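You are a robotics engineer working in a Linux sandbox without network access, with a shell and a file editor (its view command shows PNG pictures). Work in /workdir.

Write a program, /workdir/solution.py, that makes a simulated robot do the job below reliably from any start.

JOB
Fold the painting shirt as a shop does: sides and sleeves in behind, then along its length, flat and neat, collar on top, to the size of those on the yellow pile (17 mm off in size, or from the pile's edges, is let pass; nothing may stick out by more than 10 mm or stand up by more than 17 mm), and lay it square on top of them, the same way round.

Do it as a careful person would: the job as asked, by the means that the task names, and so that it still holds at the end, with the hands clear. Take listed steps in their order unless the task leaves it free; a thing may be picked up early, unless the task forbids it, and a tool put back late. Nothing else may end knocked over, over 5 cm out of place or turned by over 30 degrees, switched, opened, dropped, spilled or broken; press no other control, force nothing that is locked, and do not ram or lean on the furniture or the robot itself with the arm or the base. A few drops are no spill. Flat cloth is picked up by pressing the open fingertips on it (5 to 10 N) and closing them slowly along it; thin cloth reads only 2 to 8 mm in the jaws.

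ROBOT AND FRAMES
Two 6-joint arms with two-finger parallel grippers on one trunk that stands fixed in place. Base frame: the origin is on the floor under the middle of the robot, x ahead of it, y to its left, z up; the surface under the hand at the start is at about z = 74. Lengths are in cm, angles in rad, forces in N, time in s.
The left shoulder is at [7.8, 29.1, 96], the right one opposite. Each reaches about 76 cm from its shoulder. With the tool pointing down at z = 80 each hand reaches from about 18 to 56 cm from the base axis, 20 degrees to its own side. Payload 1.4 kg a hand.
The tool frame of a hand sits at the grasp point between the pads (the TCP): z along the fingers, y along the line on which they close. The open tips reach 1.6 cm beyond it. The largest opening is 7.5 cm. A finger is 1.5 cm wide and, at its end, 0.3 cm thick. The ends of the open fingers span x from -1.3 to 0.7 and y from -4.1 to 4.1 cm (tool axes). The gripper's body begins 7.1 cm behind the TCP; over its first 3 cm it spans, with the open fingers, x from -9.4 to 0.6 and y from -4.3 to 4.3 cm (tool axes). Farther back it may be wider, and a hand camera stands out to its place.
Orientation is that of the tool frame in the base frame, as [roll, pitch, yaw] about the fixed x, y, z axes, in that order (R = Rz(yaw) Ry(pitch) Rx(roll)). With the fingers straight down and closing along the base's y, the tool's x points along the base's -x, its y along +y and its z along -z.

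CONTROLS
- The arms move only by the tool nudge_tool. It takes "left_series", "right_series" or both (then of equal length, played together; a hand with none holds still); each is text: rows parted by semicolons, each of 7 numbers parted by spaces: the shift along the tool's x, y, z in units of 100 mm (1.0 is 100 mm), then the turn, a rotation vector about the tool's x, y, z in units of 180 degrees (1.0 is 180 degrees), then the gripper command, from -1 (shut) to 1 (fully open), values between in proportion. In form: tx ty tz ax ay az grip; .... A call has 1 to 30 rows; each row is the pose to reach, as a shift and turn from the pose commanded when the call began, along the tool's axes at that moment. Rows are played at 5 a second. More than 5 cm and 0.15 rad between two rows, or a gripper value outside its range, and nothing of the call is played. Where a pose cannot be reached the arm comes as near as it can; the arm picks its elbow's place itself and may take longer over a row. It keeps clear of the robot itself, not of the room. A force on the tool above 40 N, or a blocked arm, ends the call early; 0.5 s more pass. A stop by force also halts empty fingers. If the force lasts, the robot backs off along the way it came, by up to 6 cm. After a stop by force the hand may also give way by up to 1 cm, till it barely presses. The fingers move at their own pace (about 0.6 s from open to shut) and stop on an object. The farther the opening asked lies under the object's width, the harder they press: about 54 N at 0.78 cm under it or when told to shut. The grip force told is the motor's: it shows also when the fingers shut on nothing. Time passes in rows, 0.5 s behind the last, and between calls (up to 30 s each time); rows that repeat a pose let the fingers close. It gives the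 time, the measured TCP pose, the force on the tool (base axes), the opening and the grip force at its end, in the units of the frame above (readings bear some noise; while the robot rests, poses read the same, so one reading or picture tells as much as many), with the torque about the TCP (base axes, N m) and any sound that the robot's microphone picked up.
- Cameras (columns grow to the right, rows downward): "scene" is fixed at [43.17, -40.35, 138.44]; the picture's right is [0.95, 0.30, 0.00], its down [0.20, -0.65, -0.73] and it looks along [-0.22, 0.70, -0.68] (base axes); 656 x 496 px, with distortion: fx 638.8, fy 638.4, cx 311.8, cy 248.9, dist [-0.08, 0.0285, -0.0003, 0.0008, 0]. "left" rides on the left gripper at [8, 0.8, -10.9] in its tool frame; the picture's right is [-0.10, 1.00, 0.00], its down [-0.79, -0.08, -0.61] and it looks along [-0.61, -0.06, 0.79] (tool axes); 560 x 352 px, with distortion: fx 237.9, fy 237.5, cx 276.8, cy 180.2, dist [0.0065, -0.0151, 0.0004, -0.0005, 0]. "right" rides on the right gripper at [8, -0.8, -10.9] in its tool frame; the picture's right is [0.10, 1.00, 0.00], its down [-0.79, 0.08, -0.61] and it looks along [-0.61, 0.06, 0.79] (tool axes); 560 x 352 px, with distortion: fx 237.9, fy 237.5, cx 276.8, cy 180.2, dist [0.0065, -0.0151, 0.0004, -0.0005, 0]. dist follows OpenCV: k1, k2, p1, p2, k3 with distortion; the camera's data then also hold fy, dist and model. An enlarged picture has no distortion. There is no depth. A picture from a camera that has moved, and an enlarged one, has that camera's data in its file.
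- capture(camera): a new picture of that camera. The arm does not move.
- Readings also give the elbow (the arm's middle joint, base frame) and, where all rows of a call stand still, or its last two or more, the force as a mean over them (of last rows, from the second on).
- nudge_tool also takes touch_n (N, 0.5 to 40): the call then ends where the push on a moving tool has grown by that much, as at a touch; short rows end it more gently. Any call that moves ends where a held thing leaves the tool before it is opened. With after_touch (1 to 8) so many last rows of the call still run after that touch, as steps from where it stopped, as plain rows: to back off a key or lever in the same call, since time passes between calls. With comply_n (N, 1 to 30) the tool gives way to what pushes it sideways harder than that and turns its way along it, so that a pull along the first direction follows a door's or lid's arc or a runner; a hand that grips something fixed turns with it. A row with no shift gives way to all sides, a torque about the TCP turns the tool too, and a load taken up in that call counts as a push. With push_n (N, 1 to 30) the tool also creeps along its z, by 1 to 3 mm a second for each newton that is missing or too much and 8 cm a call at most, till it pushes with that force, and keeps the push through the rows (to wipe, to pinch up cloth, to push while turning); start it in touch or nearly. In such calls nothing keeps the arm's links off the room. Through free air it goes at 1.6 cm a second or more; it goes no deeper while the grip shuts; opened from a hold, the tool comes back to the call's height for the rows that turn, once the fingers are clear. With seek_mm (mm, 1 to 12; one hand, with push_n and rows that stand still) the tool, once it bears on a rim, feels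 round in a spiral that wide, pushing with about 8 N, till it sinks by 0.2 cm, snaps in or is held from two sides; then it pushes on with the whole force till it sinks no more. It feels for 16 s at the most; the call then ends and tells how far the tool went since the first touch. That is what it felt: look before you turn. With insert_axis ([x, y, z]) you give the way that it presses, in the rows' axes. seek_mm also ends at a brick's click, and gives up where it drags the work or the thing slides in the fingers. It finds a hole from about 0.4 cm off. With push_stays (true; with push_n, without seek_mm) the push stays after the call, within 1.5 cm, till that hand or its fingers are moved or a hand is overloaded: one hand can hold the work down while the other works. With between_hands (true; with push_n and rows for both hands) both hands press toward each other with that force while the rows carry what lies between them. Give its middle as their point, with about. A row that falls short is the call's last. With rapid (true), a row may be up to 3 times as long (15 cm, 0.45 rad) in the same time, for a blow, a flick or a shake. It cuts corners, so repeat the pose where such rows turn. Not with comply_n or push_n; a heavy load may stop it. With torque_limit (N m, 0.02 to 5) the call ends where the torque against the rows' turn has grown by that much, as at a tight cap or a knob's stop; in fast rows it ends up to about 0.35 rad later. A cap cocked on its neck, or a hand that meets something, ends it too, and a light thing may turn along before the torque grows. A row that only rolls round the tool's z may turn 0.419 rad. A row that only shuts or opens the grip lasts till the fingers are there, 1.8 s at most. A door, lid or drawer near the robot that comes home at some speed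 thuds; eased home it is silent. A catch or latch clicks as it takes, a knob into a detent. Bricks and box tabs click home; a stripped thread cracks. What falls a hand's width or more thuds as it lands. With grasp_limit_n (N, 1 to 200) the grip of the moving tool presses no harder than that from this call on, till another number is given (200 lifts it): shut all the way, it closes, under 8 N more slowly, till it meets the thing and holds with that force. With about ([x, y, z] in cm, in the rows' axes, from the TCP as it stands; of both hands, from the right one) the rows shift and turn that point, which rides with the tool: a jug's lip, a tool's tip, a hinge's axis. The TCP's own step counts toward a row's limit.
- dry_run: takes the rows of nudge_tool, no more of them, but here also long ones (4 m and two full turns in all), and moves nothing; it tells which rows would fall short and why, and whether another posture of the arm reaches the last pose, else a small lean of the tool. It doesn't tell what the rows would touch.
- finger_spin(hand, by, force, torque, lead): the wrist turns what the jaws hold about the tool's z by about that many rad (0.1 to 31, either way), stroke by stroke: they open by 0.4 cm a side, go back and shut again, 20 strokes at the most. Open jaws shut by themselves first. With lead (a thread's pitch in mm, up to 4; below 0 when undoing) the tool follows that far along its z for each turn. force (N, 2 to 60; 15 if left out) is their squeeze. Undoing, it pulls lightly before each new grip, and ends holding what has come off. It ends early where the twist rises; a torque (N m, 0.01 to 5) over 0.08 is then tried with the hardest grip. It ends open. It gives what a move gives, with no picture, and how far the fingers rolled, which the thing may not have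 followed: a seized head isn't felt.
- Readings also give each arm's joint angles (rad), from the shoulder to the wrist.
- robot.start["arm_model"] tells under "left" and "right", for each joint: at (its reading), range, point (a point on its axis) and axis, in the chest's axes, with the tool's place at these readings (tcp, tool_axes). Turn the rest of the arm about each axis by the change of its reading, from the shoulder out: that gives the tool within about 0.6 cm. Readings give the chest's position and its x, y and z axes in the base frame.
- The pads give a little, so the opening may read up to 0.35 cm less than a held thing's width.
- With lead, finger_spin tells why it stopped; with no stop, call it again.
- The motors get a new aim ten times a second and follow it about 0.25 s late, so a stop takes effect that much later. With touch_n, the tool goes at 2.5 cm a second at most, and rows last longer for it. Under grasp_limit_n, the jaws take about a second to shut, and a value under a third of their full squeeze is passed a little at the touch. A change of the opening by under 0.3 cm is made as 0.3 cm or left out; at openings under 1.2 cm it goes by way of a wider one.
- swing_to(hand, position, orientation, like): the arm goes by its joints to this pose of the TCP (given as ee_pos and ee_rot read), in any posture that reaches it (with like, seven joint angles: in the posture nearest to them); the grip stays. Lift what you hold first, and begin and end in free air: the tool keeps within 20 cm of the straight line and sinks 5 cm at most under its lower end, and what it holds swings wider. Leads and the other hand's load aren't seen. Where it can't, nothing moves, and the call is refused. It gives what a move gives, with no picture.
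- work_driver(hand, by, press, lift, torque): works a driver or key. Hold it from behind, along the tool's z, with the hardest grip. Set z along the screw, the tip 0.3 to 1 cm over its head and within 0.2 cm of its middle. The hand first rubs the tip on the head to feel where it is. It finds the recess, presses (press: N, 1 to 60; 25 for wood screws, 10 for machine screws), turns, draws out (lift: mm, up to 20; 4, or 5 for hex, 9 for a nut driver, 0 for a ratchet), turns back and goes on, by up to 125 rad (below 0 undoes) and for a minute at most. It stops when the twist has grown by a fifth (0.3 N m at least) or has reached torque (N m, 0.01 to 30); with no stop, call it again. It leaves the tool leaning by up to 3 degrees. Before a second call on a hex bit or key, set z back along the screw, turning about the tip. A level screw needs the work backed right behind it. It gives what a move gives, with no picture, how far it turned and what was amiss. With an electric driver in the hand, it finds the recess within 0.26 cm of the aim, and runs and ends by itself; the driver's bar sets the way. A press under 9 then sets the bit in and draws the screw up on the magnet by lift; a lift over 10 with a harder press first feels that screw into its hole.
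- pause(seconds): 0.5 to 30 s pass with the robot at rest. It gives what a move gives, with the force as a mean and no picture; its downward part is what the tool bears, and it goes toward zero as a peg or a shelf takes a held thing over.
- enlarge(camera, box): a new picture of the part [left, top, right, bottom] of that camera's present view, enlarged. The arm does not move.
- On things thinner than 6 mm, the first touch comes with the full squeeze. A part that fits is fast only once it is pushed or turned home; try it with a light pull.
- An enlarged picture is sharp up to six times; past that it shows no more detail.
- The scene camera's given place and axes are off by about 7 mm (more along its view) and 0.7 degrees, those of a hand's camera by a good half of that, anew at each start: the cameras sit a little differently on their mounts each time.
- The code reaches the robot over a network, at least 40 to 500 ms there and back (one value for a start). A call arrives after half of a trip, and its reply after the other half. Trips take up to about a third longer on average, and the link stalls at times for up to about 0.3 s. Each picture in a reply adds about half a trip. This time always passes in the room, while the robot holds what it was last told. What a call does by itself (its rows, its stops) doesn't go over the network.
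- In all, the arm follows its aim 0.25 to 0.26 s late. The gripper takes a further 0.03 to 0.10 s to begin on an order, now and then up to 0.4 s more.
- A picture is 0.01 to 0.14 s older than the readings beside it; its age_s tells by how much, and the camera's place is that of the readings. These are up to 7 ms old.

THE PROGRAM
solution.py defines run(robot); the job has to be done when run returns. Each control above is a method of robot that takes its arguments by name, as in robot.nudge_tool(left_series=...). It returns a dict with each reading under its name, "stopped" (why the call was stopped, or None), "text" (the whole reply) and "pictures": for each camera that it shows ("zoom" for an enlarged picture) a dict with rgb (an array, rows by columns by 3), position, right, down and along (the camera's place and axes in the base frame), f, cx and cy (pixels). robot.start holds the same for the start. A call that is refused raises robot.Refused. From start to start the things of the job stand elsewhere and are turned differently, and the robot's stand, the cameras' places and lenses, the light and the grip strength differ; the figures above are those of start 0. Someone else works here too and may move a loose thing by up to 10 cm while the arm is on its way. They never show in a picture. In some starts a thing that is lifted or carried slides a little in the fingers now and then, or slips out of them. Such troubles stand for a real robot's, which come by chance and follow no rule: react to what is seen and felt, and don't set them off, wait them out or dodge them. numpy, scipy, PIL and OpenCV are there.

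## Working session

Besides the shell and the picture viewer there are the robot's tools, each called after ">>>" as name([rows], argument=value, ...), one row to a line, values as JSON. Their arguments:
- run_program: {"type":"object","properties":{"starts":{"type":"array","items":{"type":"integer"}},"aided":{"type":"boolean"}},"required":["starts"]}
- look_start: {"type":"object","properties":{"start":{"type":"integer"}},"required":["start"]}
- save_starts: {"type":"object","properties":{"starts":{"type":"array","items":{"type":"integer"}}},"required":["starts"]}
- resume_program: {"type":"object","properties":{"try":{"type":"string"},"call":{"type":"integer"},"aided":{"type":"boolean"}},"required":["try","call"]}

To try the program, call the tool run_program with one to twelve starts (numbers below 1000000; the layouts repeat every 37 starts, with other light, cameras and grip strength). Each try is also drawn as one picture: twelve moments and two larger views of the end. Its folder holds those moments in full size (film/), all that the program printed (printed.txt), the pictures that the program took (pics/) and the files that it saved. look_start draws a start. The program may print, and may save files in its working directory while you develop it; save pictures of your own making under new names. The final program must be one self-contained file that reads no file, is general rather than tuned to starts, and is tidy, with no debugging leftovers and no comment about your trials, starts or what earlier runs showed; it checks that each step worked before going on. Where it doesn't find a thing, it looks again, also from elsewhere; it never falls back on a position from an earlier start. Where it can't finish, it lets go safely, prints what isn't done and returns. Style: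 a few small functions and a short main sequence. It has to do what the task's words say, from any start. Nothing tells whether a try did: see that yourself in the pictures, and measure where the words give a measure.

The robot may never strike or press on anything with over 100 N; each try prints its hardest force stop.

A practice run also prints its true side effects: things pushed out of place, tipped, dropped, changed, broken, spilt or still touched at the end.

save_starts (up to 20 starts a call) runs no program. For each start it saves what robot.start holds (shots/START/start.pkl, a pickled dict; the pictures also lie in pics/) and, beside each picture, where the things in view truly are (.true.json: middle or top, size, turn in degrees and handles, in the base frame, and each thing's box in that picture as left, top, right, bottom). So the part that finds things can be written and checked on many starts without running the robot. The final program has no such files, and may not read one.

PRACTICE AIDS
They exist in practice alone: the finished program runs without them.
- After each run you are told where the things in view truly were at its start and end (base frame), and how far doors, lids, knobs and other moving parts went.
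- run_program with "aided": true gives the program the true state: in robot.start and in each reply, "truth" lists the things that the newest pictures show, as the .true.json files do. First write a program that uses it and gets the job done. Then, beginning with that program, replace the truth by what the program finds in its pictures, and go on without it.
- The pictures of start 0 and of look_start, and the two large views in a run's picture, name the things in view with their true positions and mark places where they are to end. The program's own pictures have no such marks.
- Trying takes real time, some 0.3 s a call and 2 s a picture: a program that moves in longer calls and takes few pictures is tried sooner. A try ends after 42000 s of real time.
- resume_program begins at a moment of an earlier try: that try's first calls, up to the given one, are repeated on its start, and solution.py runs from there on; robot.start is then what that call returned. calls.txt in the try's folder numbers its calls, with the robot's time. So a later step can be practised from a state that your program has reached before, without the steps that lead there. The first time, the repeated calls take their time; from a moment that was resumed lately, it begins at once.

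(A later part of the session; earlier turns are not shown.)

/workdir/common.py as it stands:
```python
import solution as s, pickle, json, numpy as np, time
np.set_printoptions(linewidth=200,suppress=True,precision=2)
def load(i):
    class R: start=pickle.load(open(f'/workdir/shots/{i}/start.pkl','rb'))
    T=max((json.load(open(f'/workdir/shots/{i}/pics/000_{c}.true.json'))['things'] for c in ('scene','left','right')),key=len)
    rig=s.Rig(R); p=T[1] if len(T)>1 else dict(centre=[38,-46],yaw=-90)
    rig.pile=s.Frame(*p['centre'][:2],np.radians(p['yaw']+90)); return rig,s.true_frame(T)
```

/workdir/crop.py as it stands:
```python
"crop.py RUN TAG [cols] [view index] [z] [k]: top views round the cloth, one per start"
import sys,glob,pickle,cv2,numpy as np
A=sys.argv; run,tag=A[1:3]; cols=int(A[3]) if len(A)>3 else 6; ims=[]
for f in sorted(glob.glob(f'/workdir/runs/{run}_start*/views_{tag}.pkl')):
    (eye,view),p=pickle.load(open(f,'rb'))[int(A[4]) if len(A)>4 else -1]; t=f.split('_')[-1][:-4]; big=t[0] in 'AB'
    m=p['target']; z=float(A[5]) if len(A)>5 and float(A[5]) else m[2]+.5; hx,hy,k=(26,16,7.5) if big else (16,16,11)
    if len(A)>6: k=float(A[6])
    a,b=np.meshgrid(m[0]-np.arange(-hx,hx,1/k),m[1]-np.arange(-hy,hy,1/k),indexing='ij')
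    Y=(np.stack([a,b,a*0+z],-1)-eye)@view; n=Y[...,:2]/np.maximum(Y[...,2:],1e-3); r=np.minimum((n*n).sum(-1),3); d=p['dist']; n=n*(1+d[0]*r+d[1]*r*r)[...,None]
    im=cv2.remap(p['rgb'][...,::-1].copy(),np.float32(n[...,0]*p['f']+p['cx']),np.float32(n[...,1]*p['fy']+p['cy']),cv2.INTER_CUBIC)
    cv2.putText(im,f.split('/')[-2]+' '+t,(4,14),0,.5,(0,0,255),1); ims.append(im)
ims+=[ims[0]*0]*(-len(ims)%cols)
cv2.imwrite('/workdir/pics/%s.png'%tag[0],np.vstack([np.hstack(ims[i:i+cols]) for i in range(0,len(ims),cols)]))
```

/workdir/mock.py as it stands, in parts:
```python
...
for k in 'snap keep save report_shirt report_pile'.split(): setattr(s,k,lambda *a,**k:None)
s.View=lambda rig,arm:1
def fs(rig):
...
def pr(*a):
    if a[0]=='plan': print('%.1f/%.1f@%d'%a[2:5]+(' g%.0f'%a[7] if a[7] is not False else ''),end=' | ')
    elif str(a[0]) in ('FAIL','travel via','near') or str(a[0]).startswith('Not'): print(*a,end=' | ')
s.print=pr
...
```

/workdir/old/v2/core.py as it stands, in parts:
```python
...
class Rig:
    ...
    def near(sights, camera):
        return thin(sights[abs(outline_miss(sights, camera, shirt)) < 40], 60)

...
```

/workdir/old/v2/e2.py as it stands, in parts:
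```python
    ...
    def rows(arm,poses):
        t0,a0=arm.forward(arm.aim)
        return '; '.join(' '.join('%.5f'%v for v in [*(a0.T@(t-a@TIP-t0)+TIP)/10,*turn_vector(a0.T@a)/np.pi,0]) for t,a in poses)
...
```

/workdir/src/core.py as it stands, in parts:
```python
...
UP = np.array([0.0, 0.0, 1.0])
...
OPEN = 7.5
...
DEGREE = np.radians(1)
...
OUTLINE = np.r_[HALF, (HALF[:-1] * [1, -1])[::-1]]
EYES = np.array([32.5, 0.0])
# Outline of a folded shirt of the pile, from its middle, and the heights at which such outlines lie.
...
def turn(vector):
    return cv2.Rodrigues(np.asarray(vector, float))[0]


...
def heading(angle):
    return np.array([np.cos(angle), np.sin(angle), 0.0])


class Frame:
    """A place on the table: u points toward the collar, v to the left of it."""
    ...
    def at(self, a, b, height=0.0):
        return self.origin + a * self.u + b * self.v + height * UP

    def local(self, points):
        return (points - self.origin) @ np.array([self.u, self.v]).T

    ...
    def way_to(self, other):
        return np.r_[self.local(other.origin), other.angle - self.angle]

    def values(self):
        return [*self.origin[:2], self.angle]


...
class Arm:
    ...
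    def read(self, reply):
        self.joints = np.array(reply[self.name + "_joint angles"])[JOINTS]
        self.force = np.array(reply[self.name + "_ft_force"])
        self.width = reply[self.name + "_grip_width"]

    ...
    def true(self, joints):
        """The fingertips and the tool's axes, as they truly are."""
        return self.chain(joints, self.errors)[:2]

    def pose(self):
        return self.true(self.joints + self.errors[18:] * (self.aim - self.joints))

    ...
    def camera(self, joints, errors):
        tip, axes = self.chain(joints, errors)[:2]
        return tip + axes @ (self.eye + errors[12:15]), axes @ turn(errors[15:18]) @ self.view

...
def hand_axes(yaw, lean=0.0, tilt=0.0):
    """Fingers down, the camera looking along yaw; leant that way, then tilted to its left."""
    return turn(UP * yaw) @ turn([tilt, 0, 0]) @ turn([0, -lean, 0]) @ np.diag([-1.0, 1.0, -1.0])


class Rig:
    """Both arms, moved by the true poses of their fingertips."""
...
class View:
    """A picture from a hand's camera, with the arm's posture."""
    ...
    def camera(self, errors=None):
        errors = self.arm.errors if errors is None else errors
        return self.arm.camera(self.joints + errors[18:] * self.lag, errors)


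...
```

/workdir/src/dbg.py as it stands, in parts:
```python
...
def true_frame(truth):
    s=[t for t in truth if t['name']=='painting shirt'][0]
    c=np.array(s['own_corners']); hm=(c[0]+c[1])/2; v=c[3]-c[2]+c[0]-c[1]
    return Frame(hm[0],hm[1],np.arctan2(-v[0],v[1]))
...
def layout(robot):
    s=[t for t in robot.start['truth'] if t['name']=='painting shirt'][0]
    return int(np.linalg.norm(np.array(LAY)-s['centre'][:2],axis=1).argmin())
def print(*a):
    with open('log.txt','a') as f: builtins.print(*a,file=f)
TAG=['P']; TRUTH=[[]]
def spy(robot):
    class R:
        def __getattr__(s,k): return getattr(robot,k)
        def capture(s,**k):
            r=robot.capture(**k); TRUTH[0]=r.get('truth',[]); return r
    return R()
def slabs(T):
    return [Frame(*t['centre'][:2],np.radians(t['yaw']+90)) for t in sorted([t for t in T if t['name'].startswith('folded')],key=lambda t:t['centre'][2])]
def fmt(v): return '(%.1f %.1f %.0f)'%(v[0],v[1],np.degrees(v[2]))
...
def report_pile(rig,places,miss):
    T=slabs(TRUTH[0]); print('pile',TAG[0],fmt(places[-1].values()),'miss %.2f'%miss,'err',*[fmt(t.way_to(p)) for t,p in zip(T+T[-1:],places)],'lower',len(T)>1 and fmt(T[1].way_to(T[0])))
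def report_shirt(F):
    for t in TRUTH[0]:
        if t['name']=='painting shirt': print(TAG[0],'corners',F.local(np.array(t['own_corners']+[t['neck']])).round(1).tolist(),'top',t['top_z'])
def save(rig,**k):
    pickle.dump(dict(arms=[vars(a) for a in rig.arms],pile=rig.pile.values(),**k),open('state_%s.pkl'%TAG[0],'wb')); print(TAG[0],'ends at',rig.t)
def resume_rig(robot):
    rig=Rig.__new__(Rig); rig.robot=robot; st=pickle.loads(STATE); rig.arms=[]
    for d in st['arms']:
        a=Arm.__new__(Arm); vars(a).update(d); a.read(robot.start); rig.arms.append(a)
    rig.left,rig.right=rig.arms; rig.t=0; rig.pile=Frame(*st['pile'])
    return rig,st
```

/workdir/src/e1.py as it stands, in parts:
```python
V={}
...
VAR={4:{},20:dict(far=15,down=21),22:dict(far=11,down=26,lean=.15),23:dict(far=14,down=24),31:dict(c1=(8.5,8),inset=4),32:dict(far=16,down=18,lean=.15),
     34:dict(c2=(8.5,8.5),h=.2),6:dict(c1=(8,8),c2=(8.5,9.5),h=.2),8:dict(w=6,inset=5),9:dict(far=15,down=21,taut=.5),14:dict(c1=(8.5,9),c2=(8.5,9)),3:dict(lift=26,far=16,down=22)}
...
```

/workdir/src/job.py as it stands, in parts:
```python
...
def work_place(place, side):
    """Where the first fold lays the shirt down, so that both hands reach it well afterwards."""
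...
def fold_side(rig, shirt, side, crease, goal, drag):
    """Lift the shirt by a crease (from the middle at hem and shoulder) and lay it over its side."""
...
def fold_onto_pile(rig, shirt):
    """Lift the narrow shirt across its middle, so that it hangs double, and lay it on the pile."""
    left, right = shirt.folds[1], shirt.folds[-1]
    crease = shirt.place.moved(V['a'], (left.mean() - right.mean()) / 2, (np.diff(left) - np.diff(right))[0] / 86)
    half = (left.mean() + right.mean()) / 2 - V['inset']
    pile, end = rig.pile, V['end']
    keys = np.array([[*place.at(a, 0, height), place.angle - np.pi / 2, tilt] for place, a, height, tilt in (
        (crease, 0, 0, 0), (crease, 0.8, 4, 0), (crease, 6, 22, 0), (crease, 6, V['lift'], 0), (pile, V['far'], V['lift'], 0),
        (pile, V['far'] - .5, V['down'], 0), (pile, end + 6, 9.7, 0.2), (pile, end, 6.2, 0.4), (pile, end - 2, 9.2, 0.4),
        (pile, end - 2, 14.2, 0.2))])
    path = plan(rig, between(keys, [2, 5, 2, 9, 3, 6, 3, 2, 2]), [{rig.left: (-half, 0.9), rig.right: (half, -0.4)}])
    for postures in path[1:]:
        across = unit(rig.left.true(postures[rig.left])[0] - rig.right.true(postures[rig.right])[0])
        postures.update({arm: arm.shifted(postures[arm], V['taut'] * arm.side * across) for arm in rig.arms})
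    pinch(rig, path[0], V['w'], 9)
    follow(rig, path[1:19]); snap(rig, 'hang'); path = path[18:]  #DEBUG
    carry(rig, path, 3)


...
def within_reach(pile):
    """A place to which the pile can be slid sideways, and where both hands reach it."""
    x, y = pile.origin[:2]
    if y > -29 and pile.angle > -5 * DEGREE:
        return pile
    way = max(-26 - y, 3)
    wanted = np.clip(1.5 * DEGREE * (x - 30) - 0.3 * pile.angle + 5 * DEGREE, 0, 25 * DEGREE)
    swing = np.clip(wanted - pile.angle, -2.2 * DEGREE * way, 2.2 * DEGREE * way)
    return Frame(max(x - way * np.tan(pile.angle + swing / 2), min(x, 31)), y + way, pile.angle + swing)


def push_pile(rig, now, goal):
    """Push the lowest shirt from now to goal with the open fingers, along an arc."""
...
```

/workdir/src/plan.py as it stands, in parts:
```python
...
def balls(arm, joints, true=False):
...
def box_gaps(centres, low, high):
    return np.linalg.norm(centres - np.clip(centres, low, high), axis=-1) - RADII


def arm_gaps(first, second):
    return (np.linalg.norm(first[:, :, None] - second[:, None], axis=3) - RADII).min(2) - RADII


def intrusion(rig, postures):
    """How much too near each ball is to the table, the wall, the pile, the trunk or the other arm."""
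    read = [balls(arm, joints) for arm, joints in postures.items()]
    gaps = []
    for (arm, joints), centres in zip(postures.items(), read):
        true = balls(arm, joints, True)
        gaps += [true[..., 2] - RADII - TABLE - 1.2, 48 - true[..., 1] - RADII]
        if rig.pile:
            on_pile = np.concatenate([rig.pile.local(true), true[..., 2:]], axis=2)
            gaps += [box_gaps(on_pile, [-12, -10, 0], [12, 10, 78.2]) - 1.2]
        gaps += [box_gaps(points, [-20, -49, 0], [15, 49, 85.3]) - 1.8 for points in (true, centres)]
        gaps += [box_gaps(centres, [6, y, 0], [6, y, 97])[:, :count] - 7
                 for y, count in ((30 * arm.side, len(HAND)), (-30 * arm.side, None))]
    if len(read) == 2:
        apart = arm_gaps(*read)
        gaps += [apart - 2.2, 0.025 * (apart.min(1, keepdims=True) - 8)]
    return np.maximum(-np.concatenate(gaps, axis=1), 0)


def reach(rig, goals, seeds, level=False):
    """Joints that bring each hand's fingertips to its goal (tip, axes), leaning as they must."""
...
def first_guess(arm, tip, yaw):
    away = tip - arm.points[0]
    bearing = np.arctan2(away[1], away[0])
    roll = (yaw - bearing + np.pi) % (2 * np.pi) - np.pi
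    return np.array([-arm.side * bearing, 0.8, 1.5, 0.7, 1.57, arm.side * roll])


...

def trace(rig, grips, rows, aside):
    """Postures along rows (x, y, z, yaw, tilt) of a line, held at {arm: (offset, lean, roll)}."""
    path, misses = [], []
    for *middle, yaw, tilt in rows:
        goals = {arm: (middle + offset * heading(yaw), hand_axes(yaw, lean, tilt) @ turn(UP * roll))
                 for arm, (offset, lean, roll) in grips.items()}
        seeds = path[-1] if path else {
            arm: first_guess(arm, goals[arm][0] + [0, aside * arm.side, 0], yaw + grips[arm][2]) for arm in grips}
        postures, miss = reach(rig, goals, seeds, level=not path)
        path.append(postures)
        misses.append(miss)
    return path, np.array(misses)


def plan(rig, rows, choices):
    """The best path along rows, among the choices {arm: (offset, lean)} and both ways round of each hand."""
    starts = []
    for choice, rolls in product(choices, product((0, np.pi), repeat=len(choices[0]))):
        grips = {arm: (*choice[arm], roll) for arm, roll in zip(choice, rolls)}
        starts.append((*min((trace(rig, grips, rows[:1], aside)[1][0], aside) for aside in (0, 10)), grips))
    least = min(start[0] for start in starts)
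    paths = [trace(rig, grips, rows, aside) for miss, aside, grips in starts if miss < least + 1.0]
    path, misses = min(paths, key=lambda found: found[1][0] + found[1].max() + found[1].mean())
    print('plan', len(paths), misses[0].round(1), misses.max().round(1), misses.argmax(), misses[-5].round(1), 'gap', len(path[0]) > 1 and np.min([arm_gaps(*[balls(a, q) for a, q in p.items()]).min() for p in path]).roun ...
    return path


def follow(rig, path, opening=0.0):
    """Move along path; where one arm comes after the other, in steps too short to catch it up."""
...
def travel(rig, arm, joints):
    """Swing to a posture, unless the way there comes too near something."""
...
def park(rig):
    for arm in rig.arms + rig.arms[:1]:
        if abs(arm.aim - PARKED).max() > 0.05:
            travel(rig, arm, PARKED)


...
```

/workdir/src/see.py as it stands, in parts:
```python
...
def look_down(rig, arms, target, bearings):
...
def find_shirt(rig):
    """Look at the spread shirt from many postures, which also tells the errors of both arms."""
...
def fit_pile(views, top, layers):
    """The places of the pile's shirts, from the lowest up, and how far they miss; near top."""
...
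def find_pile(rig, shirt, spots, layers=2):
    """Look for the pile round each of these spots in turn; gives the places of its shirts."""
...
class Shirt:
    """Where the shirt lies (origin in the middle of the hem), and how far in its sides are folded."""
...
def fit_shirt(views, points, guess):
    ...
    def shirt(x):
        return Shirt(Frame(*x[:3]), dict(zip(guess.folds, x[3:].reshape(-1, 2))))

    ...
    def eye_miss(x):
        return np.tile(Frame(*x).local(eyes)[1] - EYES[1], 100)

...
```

View /workdir/pics/m.png

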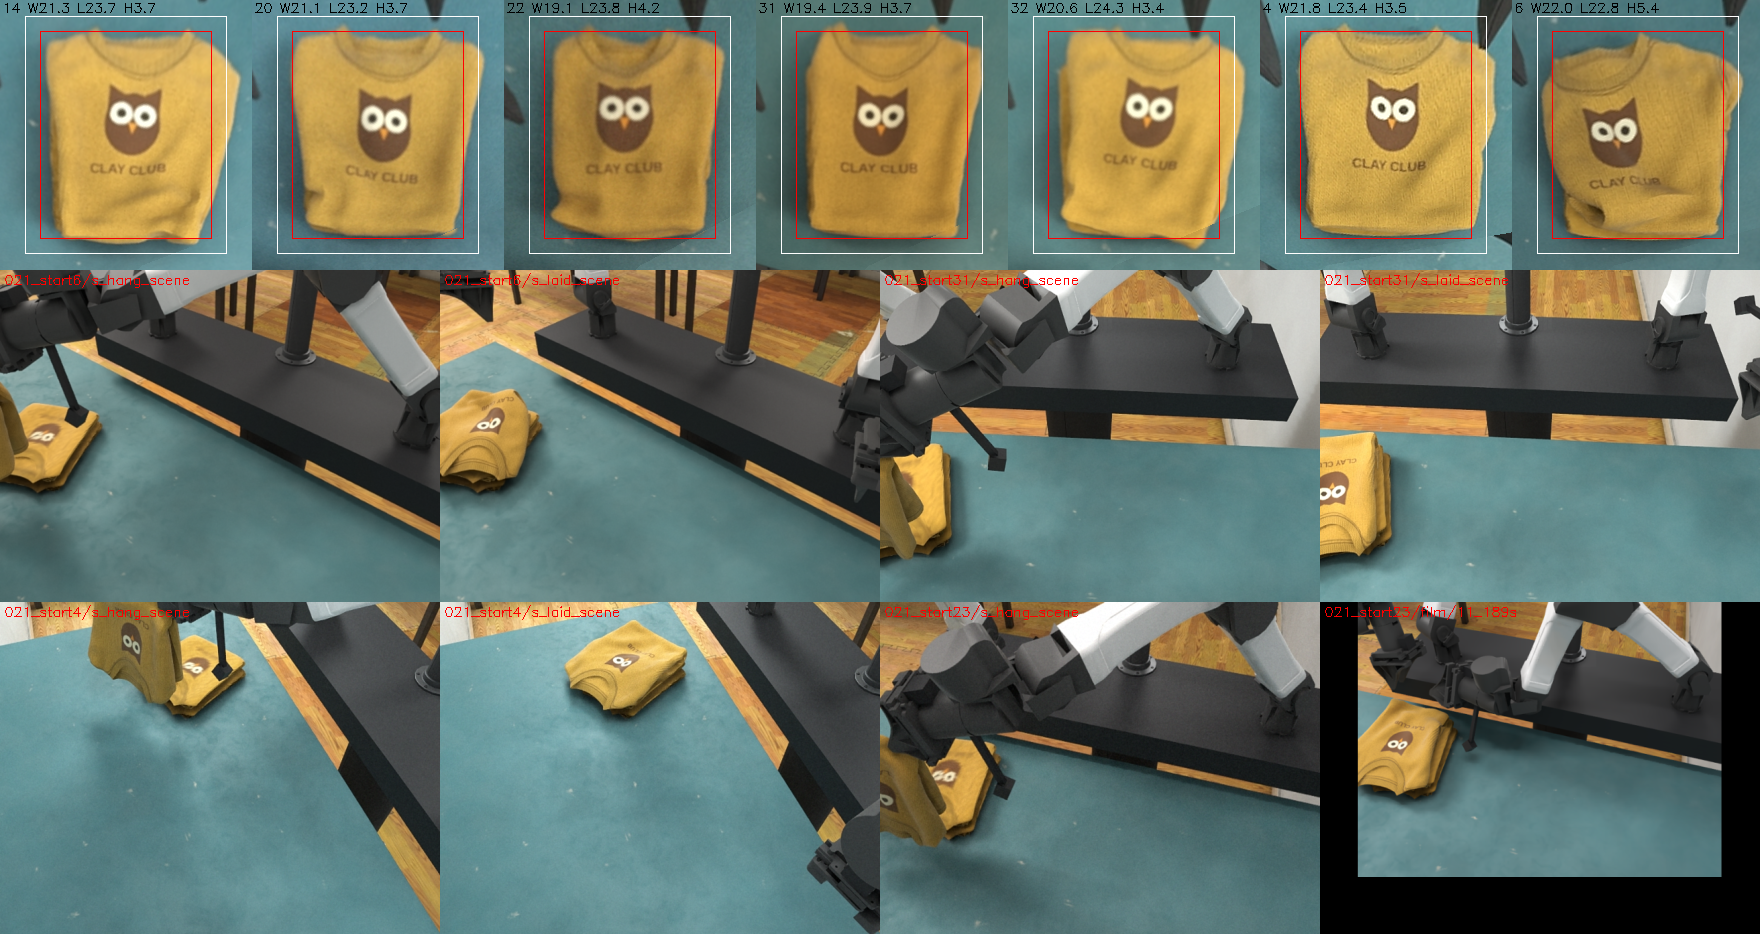

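```bash
cd /workdir && for n in 14 20 22 31 32 4 23; do echo $n $(grep -h -E "^[AB] corners" runs/021_start$n/log.txt | tr -d '[],' | sed 's/corners//; s/top.*//'); done; cat > t1.py <<'E'
from common import *
class R: pass
for n in (23,6):
    s.STATE=open(f'runs/021_start{n}/state_N.pkl','rb').read(); R.start=load(n)[0].robot.start; rig,st=s.resume_rig(R); s.V.update(s.BASE); s.V.update(s.VAR[n]); s.print=print
    def pinch(rig,P,*a): raise s.Failed
    pl=s.plan; out=[]
    s.pinch=pinch; s.plan=lambda *a:(out.append(pl(*a)),out[-1])[1]
    try: s.fold_onto_pile(rig,s.Shirt(s.Frame(*st['shirt'][0]),st['shirt'][1]))
    except s.Failed: pass
    s.plan=pl
    for i in (0,9,18,28,30):
        o=[]
        for a,q in out[0][i].items():
            p,r=a.true(q); g=s.box_gaps(s.balls(a,q),[-20,-49,0],[15,49,85.3])[0]; o+=[a.name[0],p.round(0),'z',r[:,2].round(1),'x',r[:,0].round(1),'plat %.1f@%d'%(g.min(),g.argmin())]
        print(i,*o,'gap %.1f'%s.arm_gaps(*[s.balls(a,q) for a,q in out[0][i].items()]).min())
E
python t1.py; python crop.py 021 B 12 -1 0 4.6
```

```text
14 A 1.3 0.4 1.1 -16.4 35.9 -25.2 35.2 -4.3 43.6 -0.3 B 1.9 -1.6 2.0 -3.3 36.7 3.2 35.8 -6.0 42.6 -0.4
20 A 0.2 16.0 0.2 -3.4 33.3 4.5 34.8 24.5 43.1 -0.3 B 0.4 1.3 0.3 -2.7 33.1 4.9 35.6 -5.1 42.9 0.3
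22 A 0.8 1.2 0.6 -16.8 35.4 -25.6 34.2 -5.9 43.6 -0.2 B 0.6 1.5 1.1 -2.6 35.4 3.4 34.3 -7.3 43.0 -1.1
31 A -0.2 0.6 0.4 -17.6 35.3 -25.4 32.6 -6.3 42.9 -0.1 B -0.2 0.2 1.4 -2.5 36.2 4.2 32.6 -7.7 43.0 -0.1
32 A 1.0 0.3 1.1 -16.8 36.0 -25.1 33.7 -4.9 43.8 0.3 B 2.7 -1.0 3.3 -4.4 39.3 2.0 35.1 -4.8 44.9 -0.2
4 A 0.7 1.8 0.5 -16.9 34.8 -26.0 35.5 -6.7 43.6 -0.9 B 1.3 3.4 2.0 -2.6 37.4 3.5 35.8 -7.1 44.1 -1.2
23 A -0.2 1.0 -0.4 -16.9 34.3 -25.5 33.4 -5.9 42.5 -0.2 B -0.1 3.0 0.4 -1.6 35.4 4.1 33.5 -6.5 42.6 -0.8
plan 1 1.1 2.6 32 2.4 gap 2.9
0 l [41. 10. 74.] z [ 0.1 -0.7 -0.7] x [-0.1  0.7 -0.7] plat 15.8@8 r [42.  3. 74.] z [-0.1  0.7 -0.7] x [ 0.1 -0.7 -0.7] plat 14.2@8 gap 3.3
9 l [ 47.  12. 102.] z [ 0.1 -0.9 -0.5] x [-0.1  0.5 -0.9] plat 17.3@8 r [ 48.   3. 102.] z [-0.   0.7 -0.7] x [ 0.1 -0.7 -0.7] plat 14.4@8 gap 8.7
18 l [ 44. -23. 102.] z [ 0.1 -1.  -0.3] x [-0.1  0.2 -1. ] plat 15.1@8 r [ 45. -33. 102.] z [ 0.1  0.4 -0.9] x [ 0.2 -0.9 -0.4] plat 17.4@8 gap 7.2
28 l [ 25. -27.  83.] z [ 0.2 -1.  -0.2] x [ 0.3  0.3 -0.9] plat 1.8@3 r [ 26. -36.  83.] z [ 0.1  0.3 -0.9] x [ 0.1 -0.9 -0.3] plat 5.3@2 gap 6.0
30 l [ 21. -27.  80.] z [-0.3 -0.9 -0.3] x [ 0.5  0.2 -0.9] plat 1.7@3 r [ 22. -37.  80.] z [ 0.1  0.3 -0.9] x [-0.  -1.  -0.3] plat 1.8@2 gap 4.5
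plan 1 6.4 6.4 0 0.4 gap 2.2
0 l [41. 13. 74.] z [-0.3  0.1 -1. ] x [-0.9  0.4  0.3] plat 10.8@8 r [42.  5. 74.] z [-0.1  0.5 -0.9] x [-0.1  0.9  0.5] plat 13.5@8 gap 2.2
9 l [ 47.  14. 102.] z [ 0.1 -0.8 -0.6] x [-0.1  0.6 -0.8] plat 17.1@8 r [ 48.   5. 102.] z [-0.   0.6 -0.8] x [-0.1  0.8  0.6] plat 13.9@8 gap 9.1
18 l [ 51. -20. 102.] z [ 0.4 -0.9 -0.3] x [-0.1  0.2 -1. ] plat 15.2@8 r [ 55. -28. 102.] z [ 0.3  0.4 -0.9] x [-0.3  0.9  0.3] plat 14.1@8 gap 7.2
28 l [ 35. -27.  83.] z [ 0.5 -0.7 -0.5] x [-0.   0.6 -0.8] plat 10.5@3 r [ 39. -36.  83.] z [-0.   0.6 -0.8] x [-0.5  0.7  0.5] plat 14.4@8 gap 8.8
30 l [ 32. -29.  80.] z [ 0.6 -0.7 -0.5] x [ 0.1  0.6 -0.8] plat 6.1@3 r [ 36. -38.  80.] z [ 0.   0.6 -0.8] x [-0.6  0.7  0.5] plat 14.6@8 gap 8.6
```

View /workdir/pics/B.png

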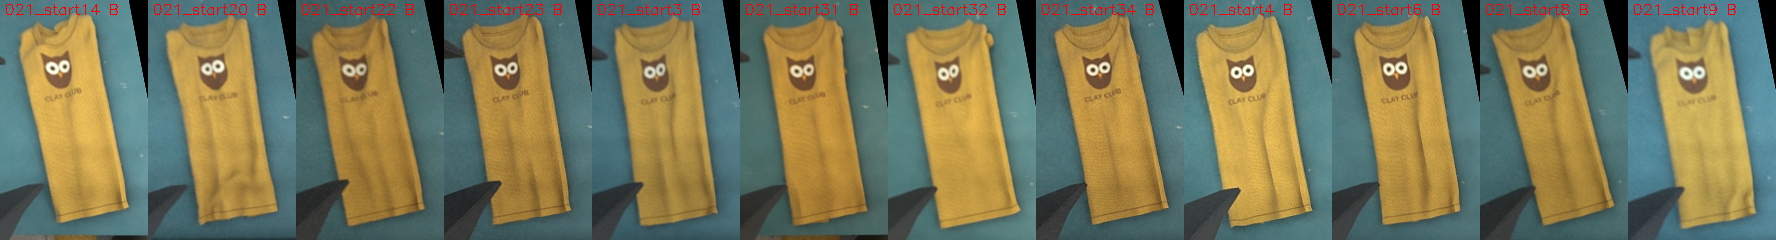

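```bash
cd /workdir && grep -h -o -E "^[ABC] corners|top [0-9.]*" runs/021_start*/log.txt | tr '\n' ' ' | sed 's/ corners top//g'; cat > t2.py <<'E'
from common import *
from itertools import product
rig,S=load(23); rig.pile=None
for x,y,ang in ((41,9,3),(41,9,8),(41,9,15),(41,5,8),(44,18,11)):
  for half in (3.5,4,4.5,5):
    o=[]
    for rolls in product((0,np.pi),repeat=2):
        g={rig.left:(-half,.9,rolls[0]),rig.right:(half,-.6,rolls[1])}
        o.append([s.trace(rig,g,np.array([[x,y,74,np.radians(ang-90),0]]),aside)[1][0].round(1).item() for aside in (0,10,20)])
    print(x,y,ang,half,o[:2])
E
python t2.py
```

```text
A 76.0 B 77.0 C 81.9 top 81.8 A 76.1 B 76.4 C 81.9 top 81.7 A 76.3 B 76.4 C 82.4 top 82.4 A 76.0 B 76.3 A 76.2 B 76.3 A 76.0 B 76.4 C 81.9 top 81.9 A 76.5 B 77.1 C 81.6 A 76.0 B 76.3 A 76.4 B 76.7 C 81.7 A 76.2 B 76.6 C 83.6 top 83.8 A 76.2 B 76.4 A 76.1 B 76.6 41 9 3 3.5 [[7.7, 1.4, 1.0], [7.8, 7.9, 1.0]]
41 9 3 4 [[6.5, 0.9, 0.8], [7.1, 11.5, 0.8]]
41 9 3 4.5 [[5.9, 0.9, 0.7], [6.4, 14.5, 0.6]]
41 9 3 5 [[1.9, 2.6, 0.6], [6.9, 20.7, 0.5]]
41 9 8 3.5 [[6.7, 1.2, 1.0], [13.4, 1.0, 1.1]]
41 9 8 4 [[6.2, 1.5, 0.6], [7.0, 0.8, 0.8]]
41 9 8 4.5 [[6.1, 9.2, 0.8], [6.6, 6.4, 1.0]]
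41 9 8 5 [[5.6, 2.9, 0.9], [6.0, 17.2, 0.5]]
41 9 15 3.5 [[6.8, 6.2, 0.9], [16.1, 7.7, 1.1]]
41 9 15 4 [[6.1, 13.5, 0.6], [13.5, 8.5, 1.2]]
41 9 15 4.5 [[5.7, 1.3, 0.5], [24.1, 7.1, 1.2]]
41 9 15 5 [[5.7, 1.2, 0.4], [6.0, 5.9, 1.0]]
41 5 8 3.5 [[6.5, 11.9, 12.0], [26.2, 11.6, 1.0]]
41 5 8 4 [[1.3, 10.4, 1.7], [7.2, 10.5, 0.9]]
41 5 8 4.5 [[6.0, 1.2, 8.2], [19.1, 10.2, 1.7]]
41 5 8 5 [[0.6, 2.1, 6.2], [11.4, 10.1, 26.3]]
44 18 11 3.5 [[1.4, 0.9, 0.9], [7.5, 7.4, 1.0]]
44 18 11 4 [[1.1, 0.8, 0.7], [6.6, 7.1, 0.8]]
44 18 11 4.5 [[1.1, 0.6, 0.6], [6.2, 0.6, 0.6]]
44 18 11 5 [[0.4, 0.4, 0.4], [5.6, 0.5, 0.5]]
```

```bash
cd /workdir && python - <<'E'
p=open('src/plan.py').read()
a=p.index('def trace('); b=p.index("    path, misses = min(paths")
p=p[:a]+'''def line_goals(grips, row, aside=0.0):
    """Poses of the hands that hold a line (x, y, z, yaw, tilt) at {arm: (offset, lean, roll)}."""
    *middle, yaw, tilt = row
    return {arm: (middle + offset * heading(yaw) + [0, aside * arm.side, 0], hand_axes(yaw, lean, tilt) @ turn(UP * roll))
            for arm, (offset, lean, roll) in grips.items()}


def first_postures(rig, grips, row):
    """Postures for the first row, found by bringing the hands in from their own sides."""
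    postures = {arm: first_guess(arm, tip, row[3] + grips[arm][2]) for arm, (tip, _) in line_goals(grips, row, 16).items()}
    for aside in (16, 8, 3, 0):
        postures, miss = reach(rig, line_goals(grips, row, aside), postures, level=aside < 5)
    return postures, miss


def trace(rig, grips, rows, postures, miss):
    path, misses = [postures], [miss]
    for row in rows[1:]:
        postures, miss = reach(rig, line_goals(grips, row), postures)
        path.append(postures)
        misses.append(miss)
    return path, np.array(misses)


def plan(rig, rows, choices):
    """The best path along rows, among the choices {arm: (offset, lean)} and both ways round of each hand."""
    starts = []
    for choice, rolls in product(choices, product((0, np.pi), repeat=len(choices[0]))):
        grips = {arm: (*choice[arm], roll) for arm, roll in zip(choice, rolls)}
        starts.append((grips, *first_postures(rig, grips, rows[0])))
    least = min(start[2] for start in starts)
    paths = [trace(rig, grips, rows, postures, miss) for grips, postures, miss in starts if miss < least + 1.0]
'''+p[b:]
p=p.replace("85.3]) - 1.8","85.3]) - 2.3")
open('src/plan.py','w').write(p)
p=open('src/see.py').read()
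p=p.replace("np.tile(Frame(*x).local(eyes)[1] - EYES[1], 100)","np.tile(Frame(*x).local(eyes) - EYES, 100)")
open('src/see.py','w').write(p)
p=open('src/core.py').read()
p=p.replace("[32.5, 0.0]","[32.7, 0.0]")
open('src/core.py','w').write(p)
p=open('src/job.py').read()
p=p.replace("half = (left.mean() + right.mean()) / 2 - V['inset']","half = V['half']").replace("(half, -0.4)","(half, -0.6)")
p=p.replace("(pile, end - 2, 9.2, 0.4)","(pile, end - 1, 9.2, 0.4)").replace("(pile, end - 2, 14.2, 0.2)","(pile, end, 14.2, 0.2)")
p=p.replace("if y > -29 and pile.angle > -5 * DEGREE:","if y > min(-23, 8 - x) - 0 and y > -29 and pile.angle > -5 * DEGREE:").replace("way = max(-26 - y, 3)","way = max(-25 - y, 3)").replace("min(x, 31))","min(x + 2, 34))")
open('src/job.py','w').write(p)
E
cat >> src/dbg.py <<'E'
def sides(rig,F,tag,z=9.5):
    o=[]
    for a,b in ((rig.left,-np.pi/2),(rig.right,np.pi/2)):
        P,m=min((first_postures(rig,{a:(0,l,0)},[*F.at(0,a.side*19,z),F.angle+b,0]) for l in (1.15,)),key=lambda f:f[1])
        up=reach(rig,{a:(a.true(P[a])[0]+14*UP,a.true(P[a])[1])},P)[0]
        if m<1.5 and travel(rig,a,up[a]):
            follow(rig,[P],OPEN); v=View(rig,a); o.append((v.camera(),v.picture)); follow(rig,[up],OPEN); park(rig)
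    pickle.dump((o,F.values()),open('side_%s.pkl'%tag,'wb'))
def pat(rig,F,spots,h):
    a=rig.right
    for u,v,yaw in spots:
        P=plan(rig,np.array([[*F.at(u,v,z),F.angle+yaw,0] for z in (h,h,8.5,13)]),[{a:(0,0)}])
        if travel(rig,a,P[-1][a]): follow(rig,P[2::-1],6); print('pat',a.force,a.pose()[0][2]); follow(rig,P[2:],6)
    park(rig)
E
cat > src/e1.py <<'E'
V={}
BASE=dict(c1=(9,8.7),c2=(8,8),drag=2.5,a=20.5,half=4,end=-9.3,lift=28,far=11,down=26,taut=.8,w=5,h=1.3,lean=.25,pat=0)
VAR={4:{},20:dict(pat=5.2),22:dict(c1=(9.3,9),c2=(7.8,7.6),pat=5.2),23:dict(half=3.5),31:dict(c1=(8.8,8.4),c2=(8.3,8.3),pat=4.8),32:dict(half=5),
     34:dict(half=5,w=6,taut=1.2),6:dict(w=4),8:dict(w=6,far=13),9:dict(far=10,end=-8.8,pat=5.2),14:dict(c1=(9,8.2),c2=(8.5,7.8),taut=1.2),3:dict(drag=1,pat=4.8)}
def check(rig,pile):
    views=look_down(rig,[rig.right],pile.at(0,0,5),(.7,-.7)); report_pile(rig,*fit_pile(views,pile,3)); report_shirt(slabs(TRUTH[0])[1])
def run(robot):
    robot=spy(robot); rig=Rig(robot); V.update(BASE); V.update(VAR.get(layout(robot),{})); print(VAR.get(layout(robot))); t=time.time()
    try:
        TAG[0]='P'; shirt=Shirt(find_shirt(rig),{}); print('shirt err',fmt(true_frame(robot.start['truth']).way_to(shirt.place)))
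        home=find_pile(rig,shirt,[np.array([38,-40,74.])]); save(rig)
        side=-1 if shirt.place.origin[1]>13 and shirt.place.origin[0]<26 else 1
        TAG[0]='A'; shirt=fold_side(rig,shirt,side,V['c1'],work_place(shirt.place,side),V['drag']); report_shirt(shirt.place)
        TAG[0]='B'; shirt=fold_side(rig,shirt,-side,V['c2'],shirt.place,V['drag']); report_shirt(shirt.place)
        TAG[0]='N'; near=within_reach(home[0]); print('near',fmt(near.values()))
        if near is not home[0]: push_pile(rig,home[0],near)
        pile=find_pile(rig,shirt,[near.origin]); save(rig,shirt=(shirt.place.values(),shirt.folds))
        TAG[0]='C'; fold_onto_pile(rig,shirt); check(rig,pile[1]); save(rig); sides(rig,pile[1],'C')
        if V['pat']:
            TAG[0]='E'; pat(rig,pile[1],[(-9.5,4,1.57),(-9.5,-4,1.57),(-2,7,0),(-2,-7,0),(5,7,0),(5,-7,0)],V['pat']); check(rig,pile[1]); sides(rig,pile[1],'E')
        if near is not home[0]:
            TAG[0]='D'; push_pile(rig,pile[0],home[0]); check(rig,home[1])
    except (Failed,robot.Refused) as e: print('FAIL',e)
    print('real',time.time()-t)
E
sed -i "s/^s.View=lambda rig,arm:1/s.View=lambda rig,arm:1; s.check=s.sides=lambda *a:None/; s/('FAIL','travel via','near')/('FAIL',)/" mock.py
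python build.py core plan see job dbg e1; export OMP_NUM_THREADS=1; (python mock.py $(seq 0 18) > m1.txt 2>&1 & python mock.py $(seq 19 36) > m2.txt 2>&1; wait); cat m1.txt m2.txt | sed -E 's/[0-9.]+\/0\.[0-9]@[0-9]+ \| //g; s/ \| /|/g' | cut -c1-200 | head -50
```

```text
 0 0.9/1.3@23 g4|0.9/1.5@9 g5|0.6/0.7@18 g5|
 1 1.3/1.4@6 g4|0.9/1.4@9 g5|1.2/1.4@18 g2|
 2 1.3/1.4@6 g3|1.1/1.6@9 g4|0.6/1.2@30 g5|
 3 1.2/1.6@6 g4|1.0/1.4@9 g5|0.6/1.1@18 g5|Traceback (most recent call last):
  File "/workdir/mock.py", line 41, in <module>
    for i in (map(int,sys.argv[1:]) if len(sys.argv)>1 else s.VAR): print('\n',i,end=' '); s.run(Mock(i))
                                                                                           ~~~~~^^^^^^^^^
  File "/workdir/solution.py", line 905, in run
    TAG[0]='E'; pat(rig,pile[1],[(-9.5,4,1.57),(-9.5,-4,1.57),(-2,7,0),(-2,-7,0),(5,7,0),(5,-7,0)],V['pat']); check(rig,pile[1]); sides(rig,pile[1],'E')
                ~~~^^^^^^^^^^^^^^^^^^^^^^^^^^^^^^^^^^^^^^^^^^^^^^^^^^^^^^^^^^^^^^^^^^^^^^^^^^^^^^^^^^^^^^^^^
  File "/workdir/solution.py", line 883, in pat
    P=plan(rig,np.array([[*F.at(u,v,z),F.angle+yaw,0] for z in (h,h,8.5,13)]),[{a:(0,0)}])
  File "/workdir/solution.py", line 482, in plan
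    print('plan', len(paths), misses[0].round(1), misses.max().round(1), misses.argmax(), misses[-5].round(1), 'gap', len(path[0]) > 1 and np.min([arm_gaps(*[balls(a, q) for a, q in p.items()]).min() 
                                                                                          ~~~~~~^^^^
IndexError: index -5 is out of bounds for axis 0 with size 4

 19 1.3/1.7@23 g3|1.2/1.7@9 g4|0.6/1.0@18 g5|
 20 1.4/1.7@6 g3|0.9/1.2@9 g4|0.6/1.0@18 g5|Traceback (most recent call last):
  File "/workdir/mock.py", line 41, in <module>
    for i in (map(int,sys.argv[1:]) if len(sys.argv)>1 else s.VAR): print('\n',i,end=' '); s.run(Mock(i))
                                                                                           ~~~~~^^^^^^^^^
  File "/workdir/solution.py", line 905, in run
    TAG[0]='E'; pat(rig,pile[1],[(-9.5,4,1.57),(-9.5,-4,1.57),(-2,7,0),(-2,-7,0),(5,7,0),(5,-7,0)],V['pat']); check(rig,pile[1]); sides(rig,pile[1],'E')
                ~~~^^^^^^^^^^^^^^^^^^^^^^^^^^^^^^^^^^^^^^^^^^^^^^^^^^^^^^^^^^^^^^^^^^^^^^^^^^^^^^^^^^^^^^^^^
  File "/workdir/solution.py", line 883, in pat
    P=plan(rig,np.array([[*F.at(u,v,z),F.angle+yaw,0] for z in (h,h,8.5,13)]),[{a:(0,0)}])
  File "/workdir/solution.py", line 482, in plan
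    print('plan', len(paths), misses[0].round(1), misses.max().round(1), misses.argmax(), misses[-5].round(1), 'gap', len(path[0]) > 1 and np.min([arm_gaps(*[balls(a, q) for a, q in p.items()]).min() 
                                                                                          ~~~~~~^^^^
IndexError: index -5 is out of bounds for axis 0 with size 4
```

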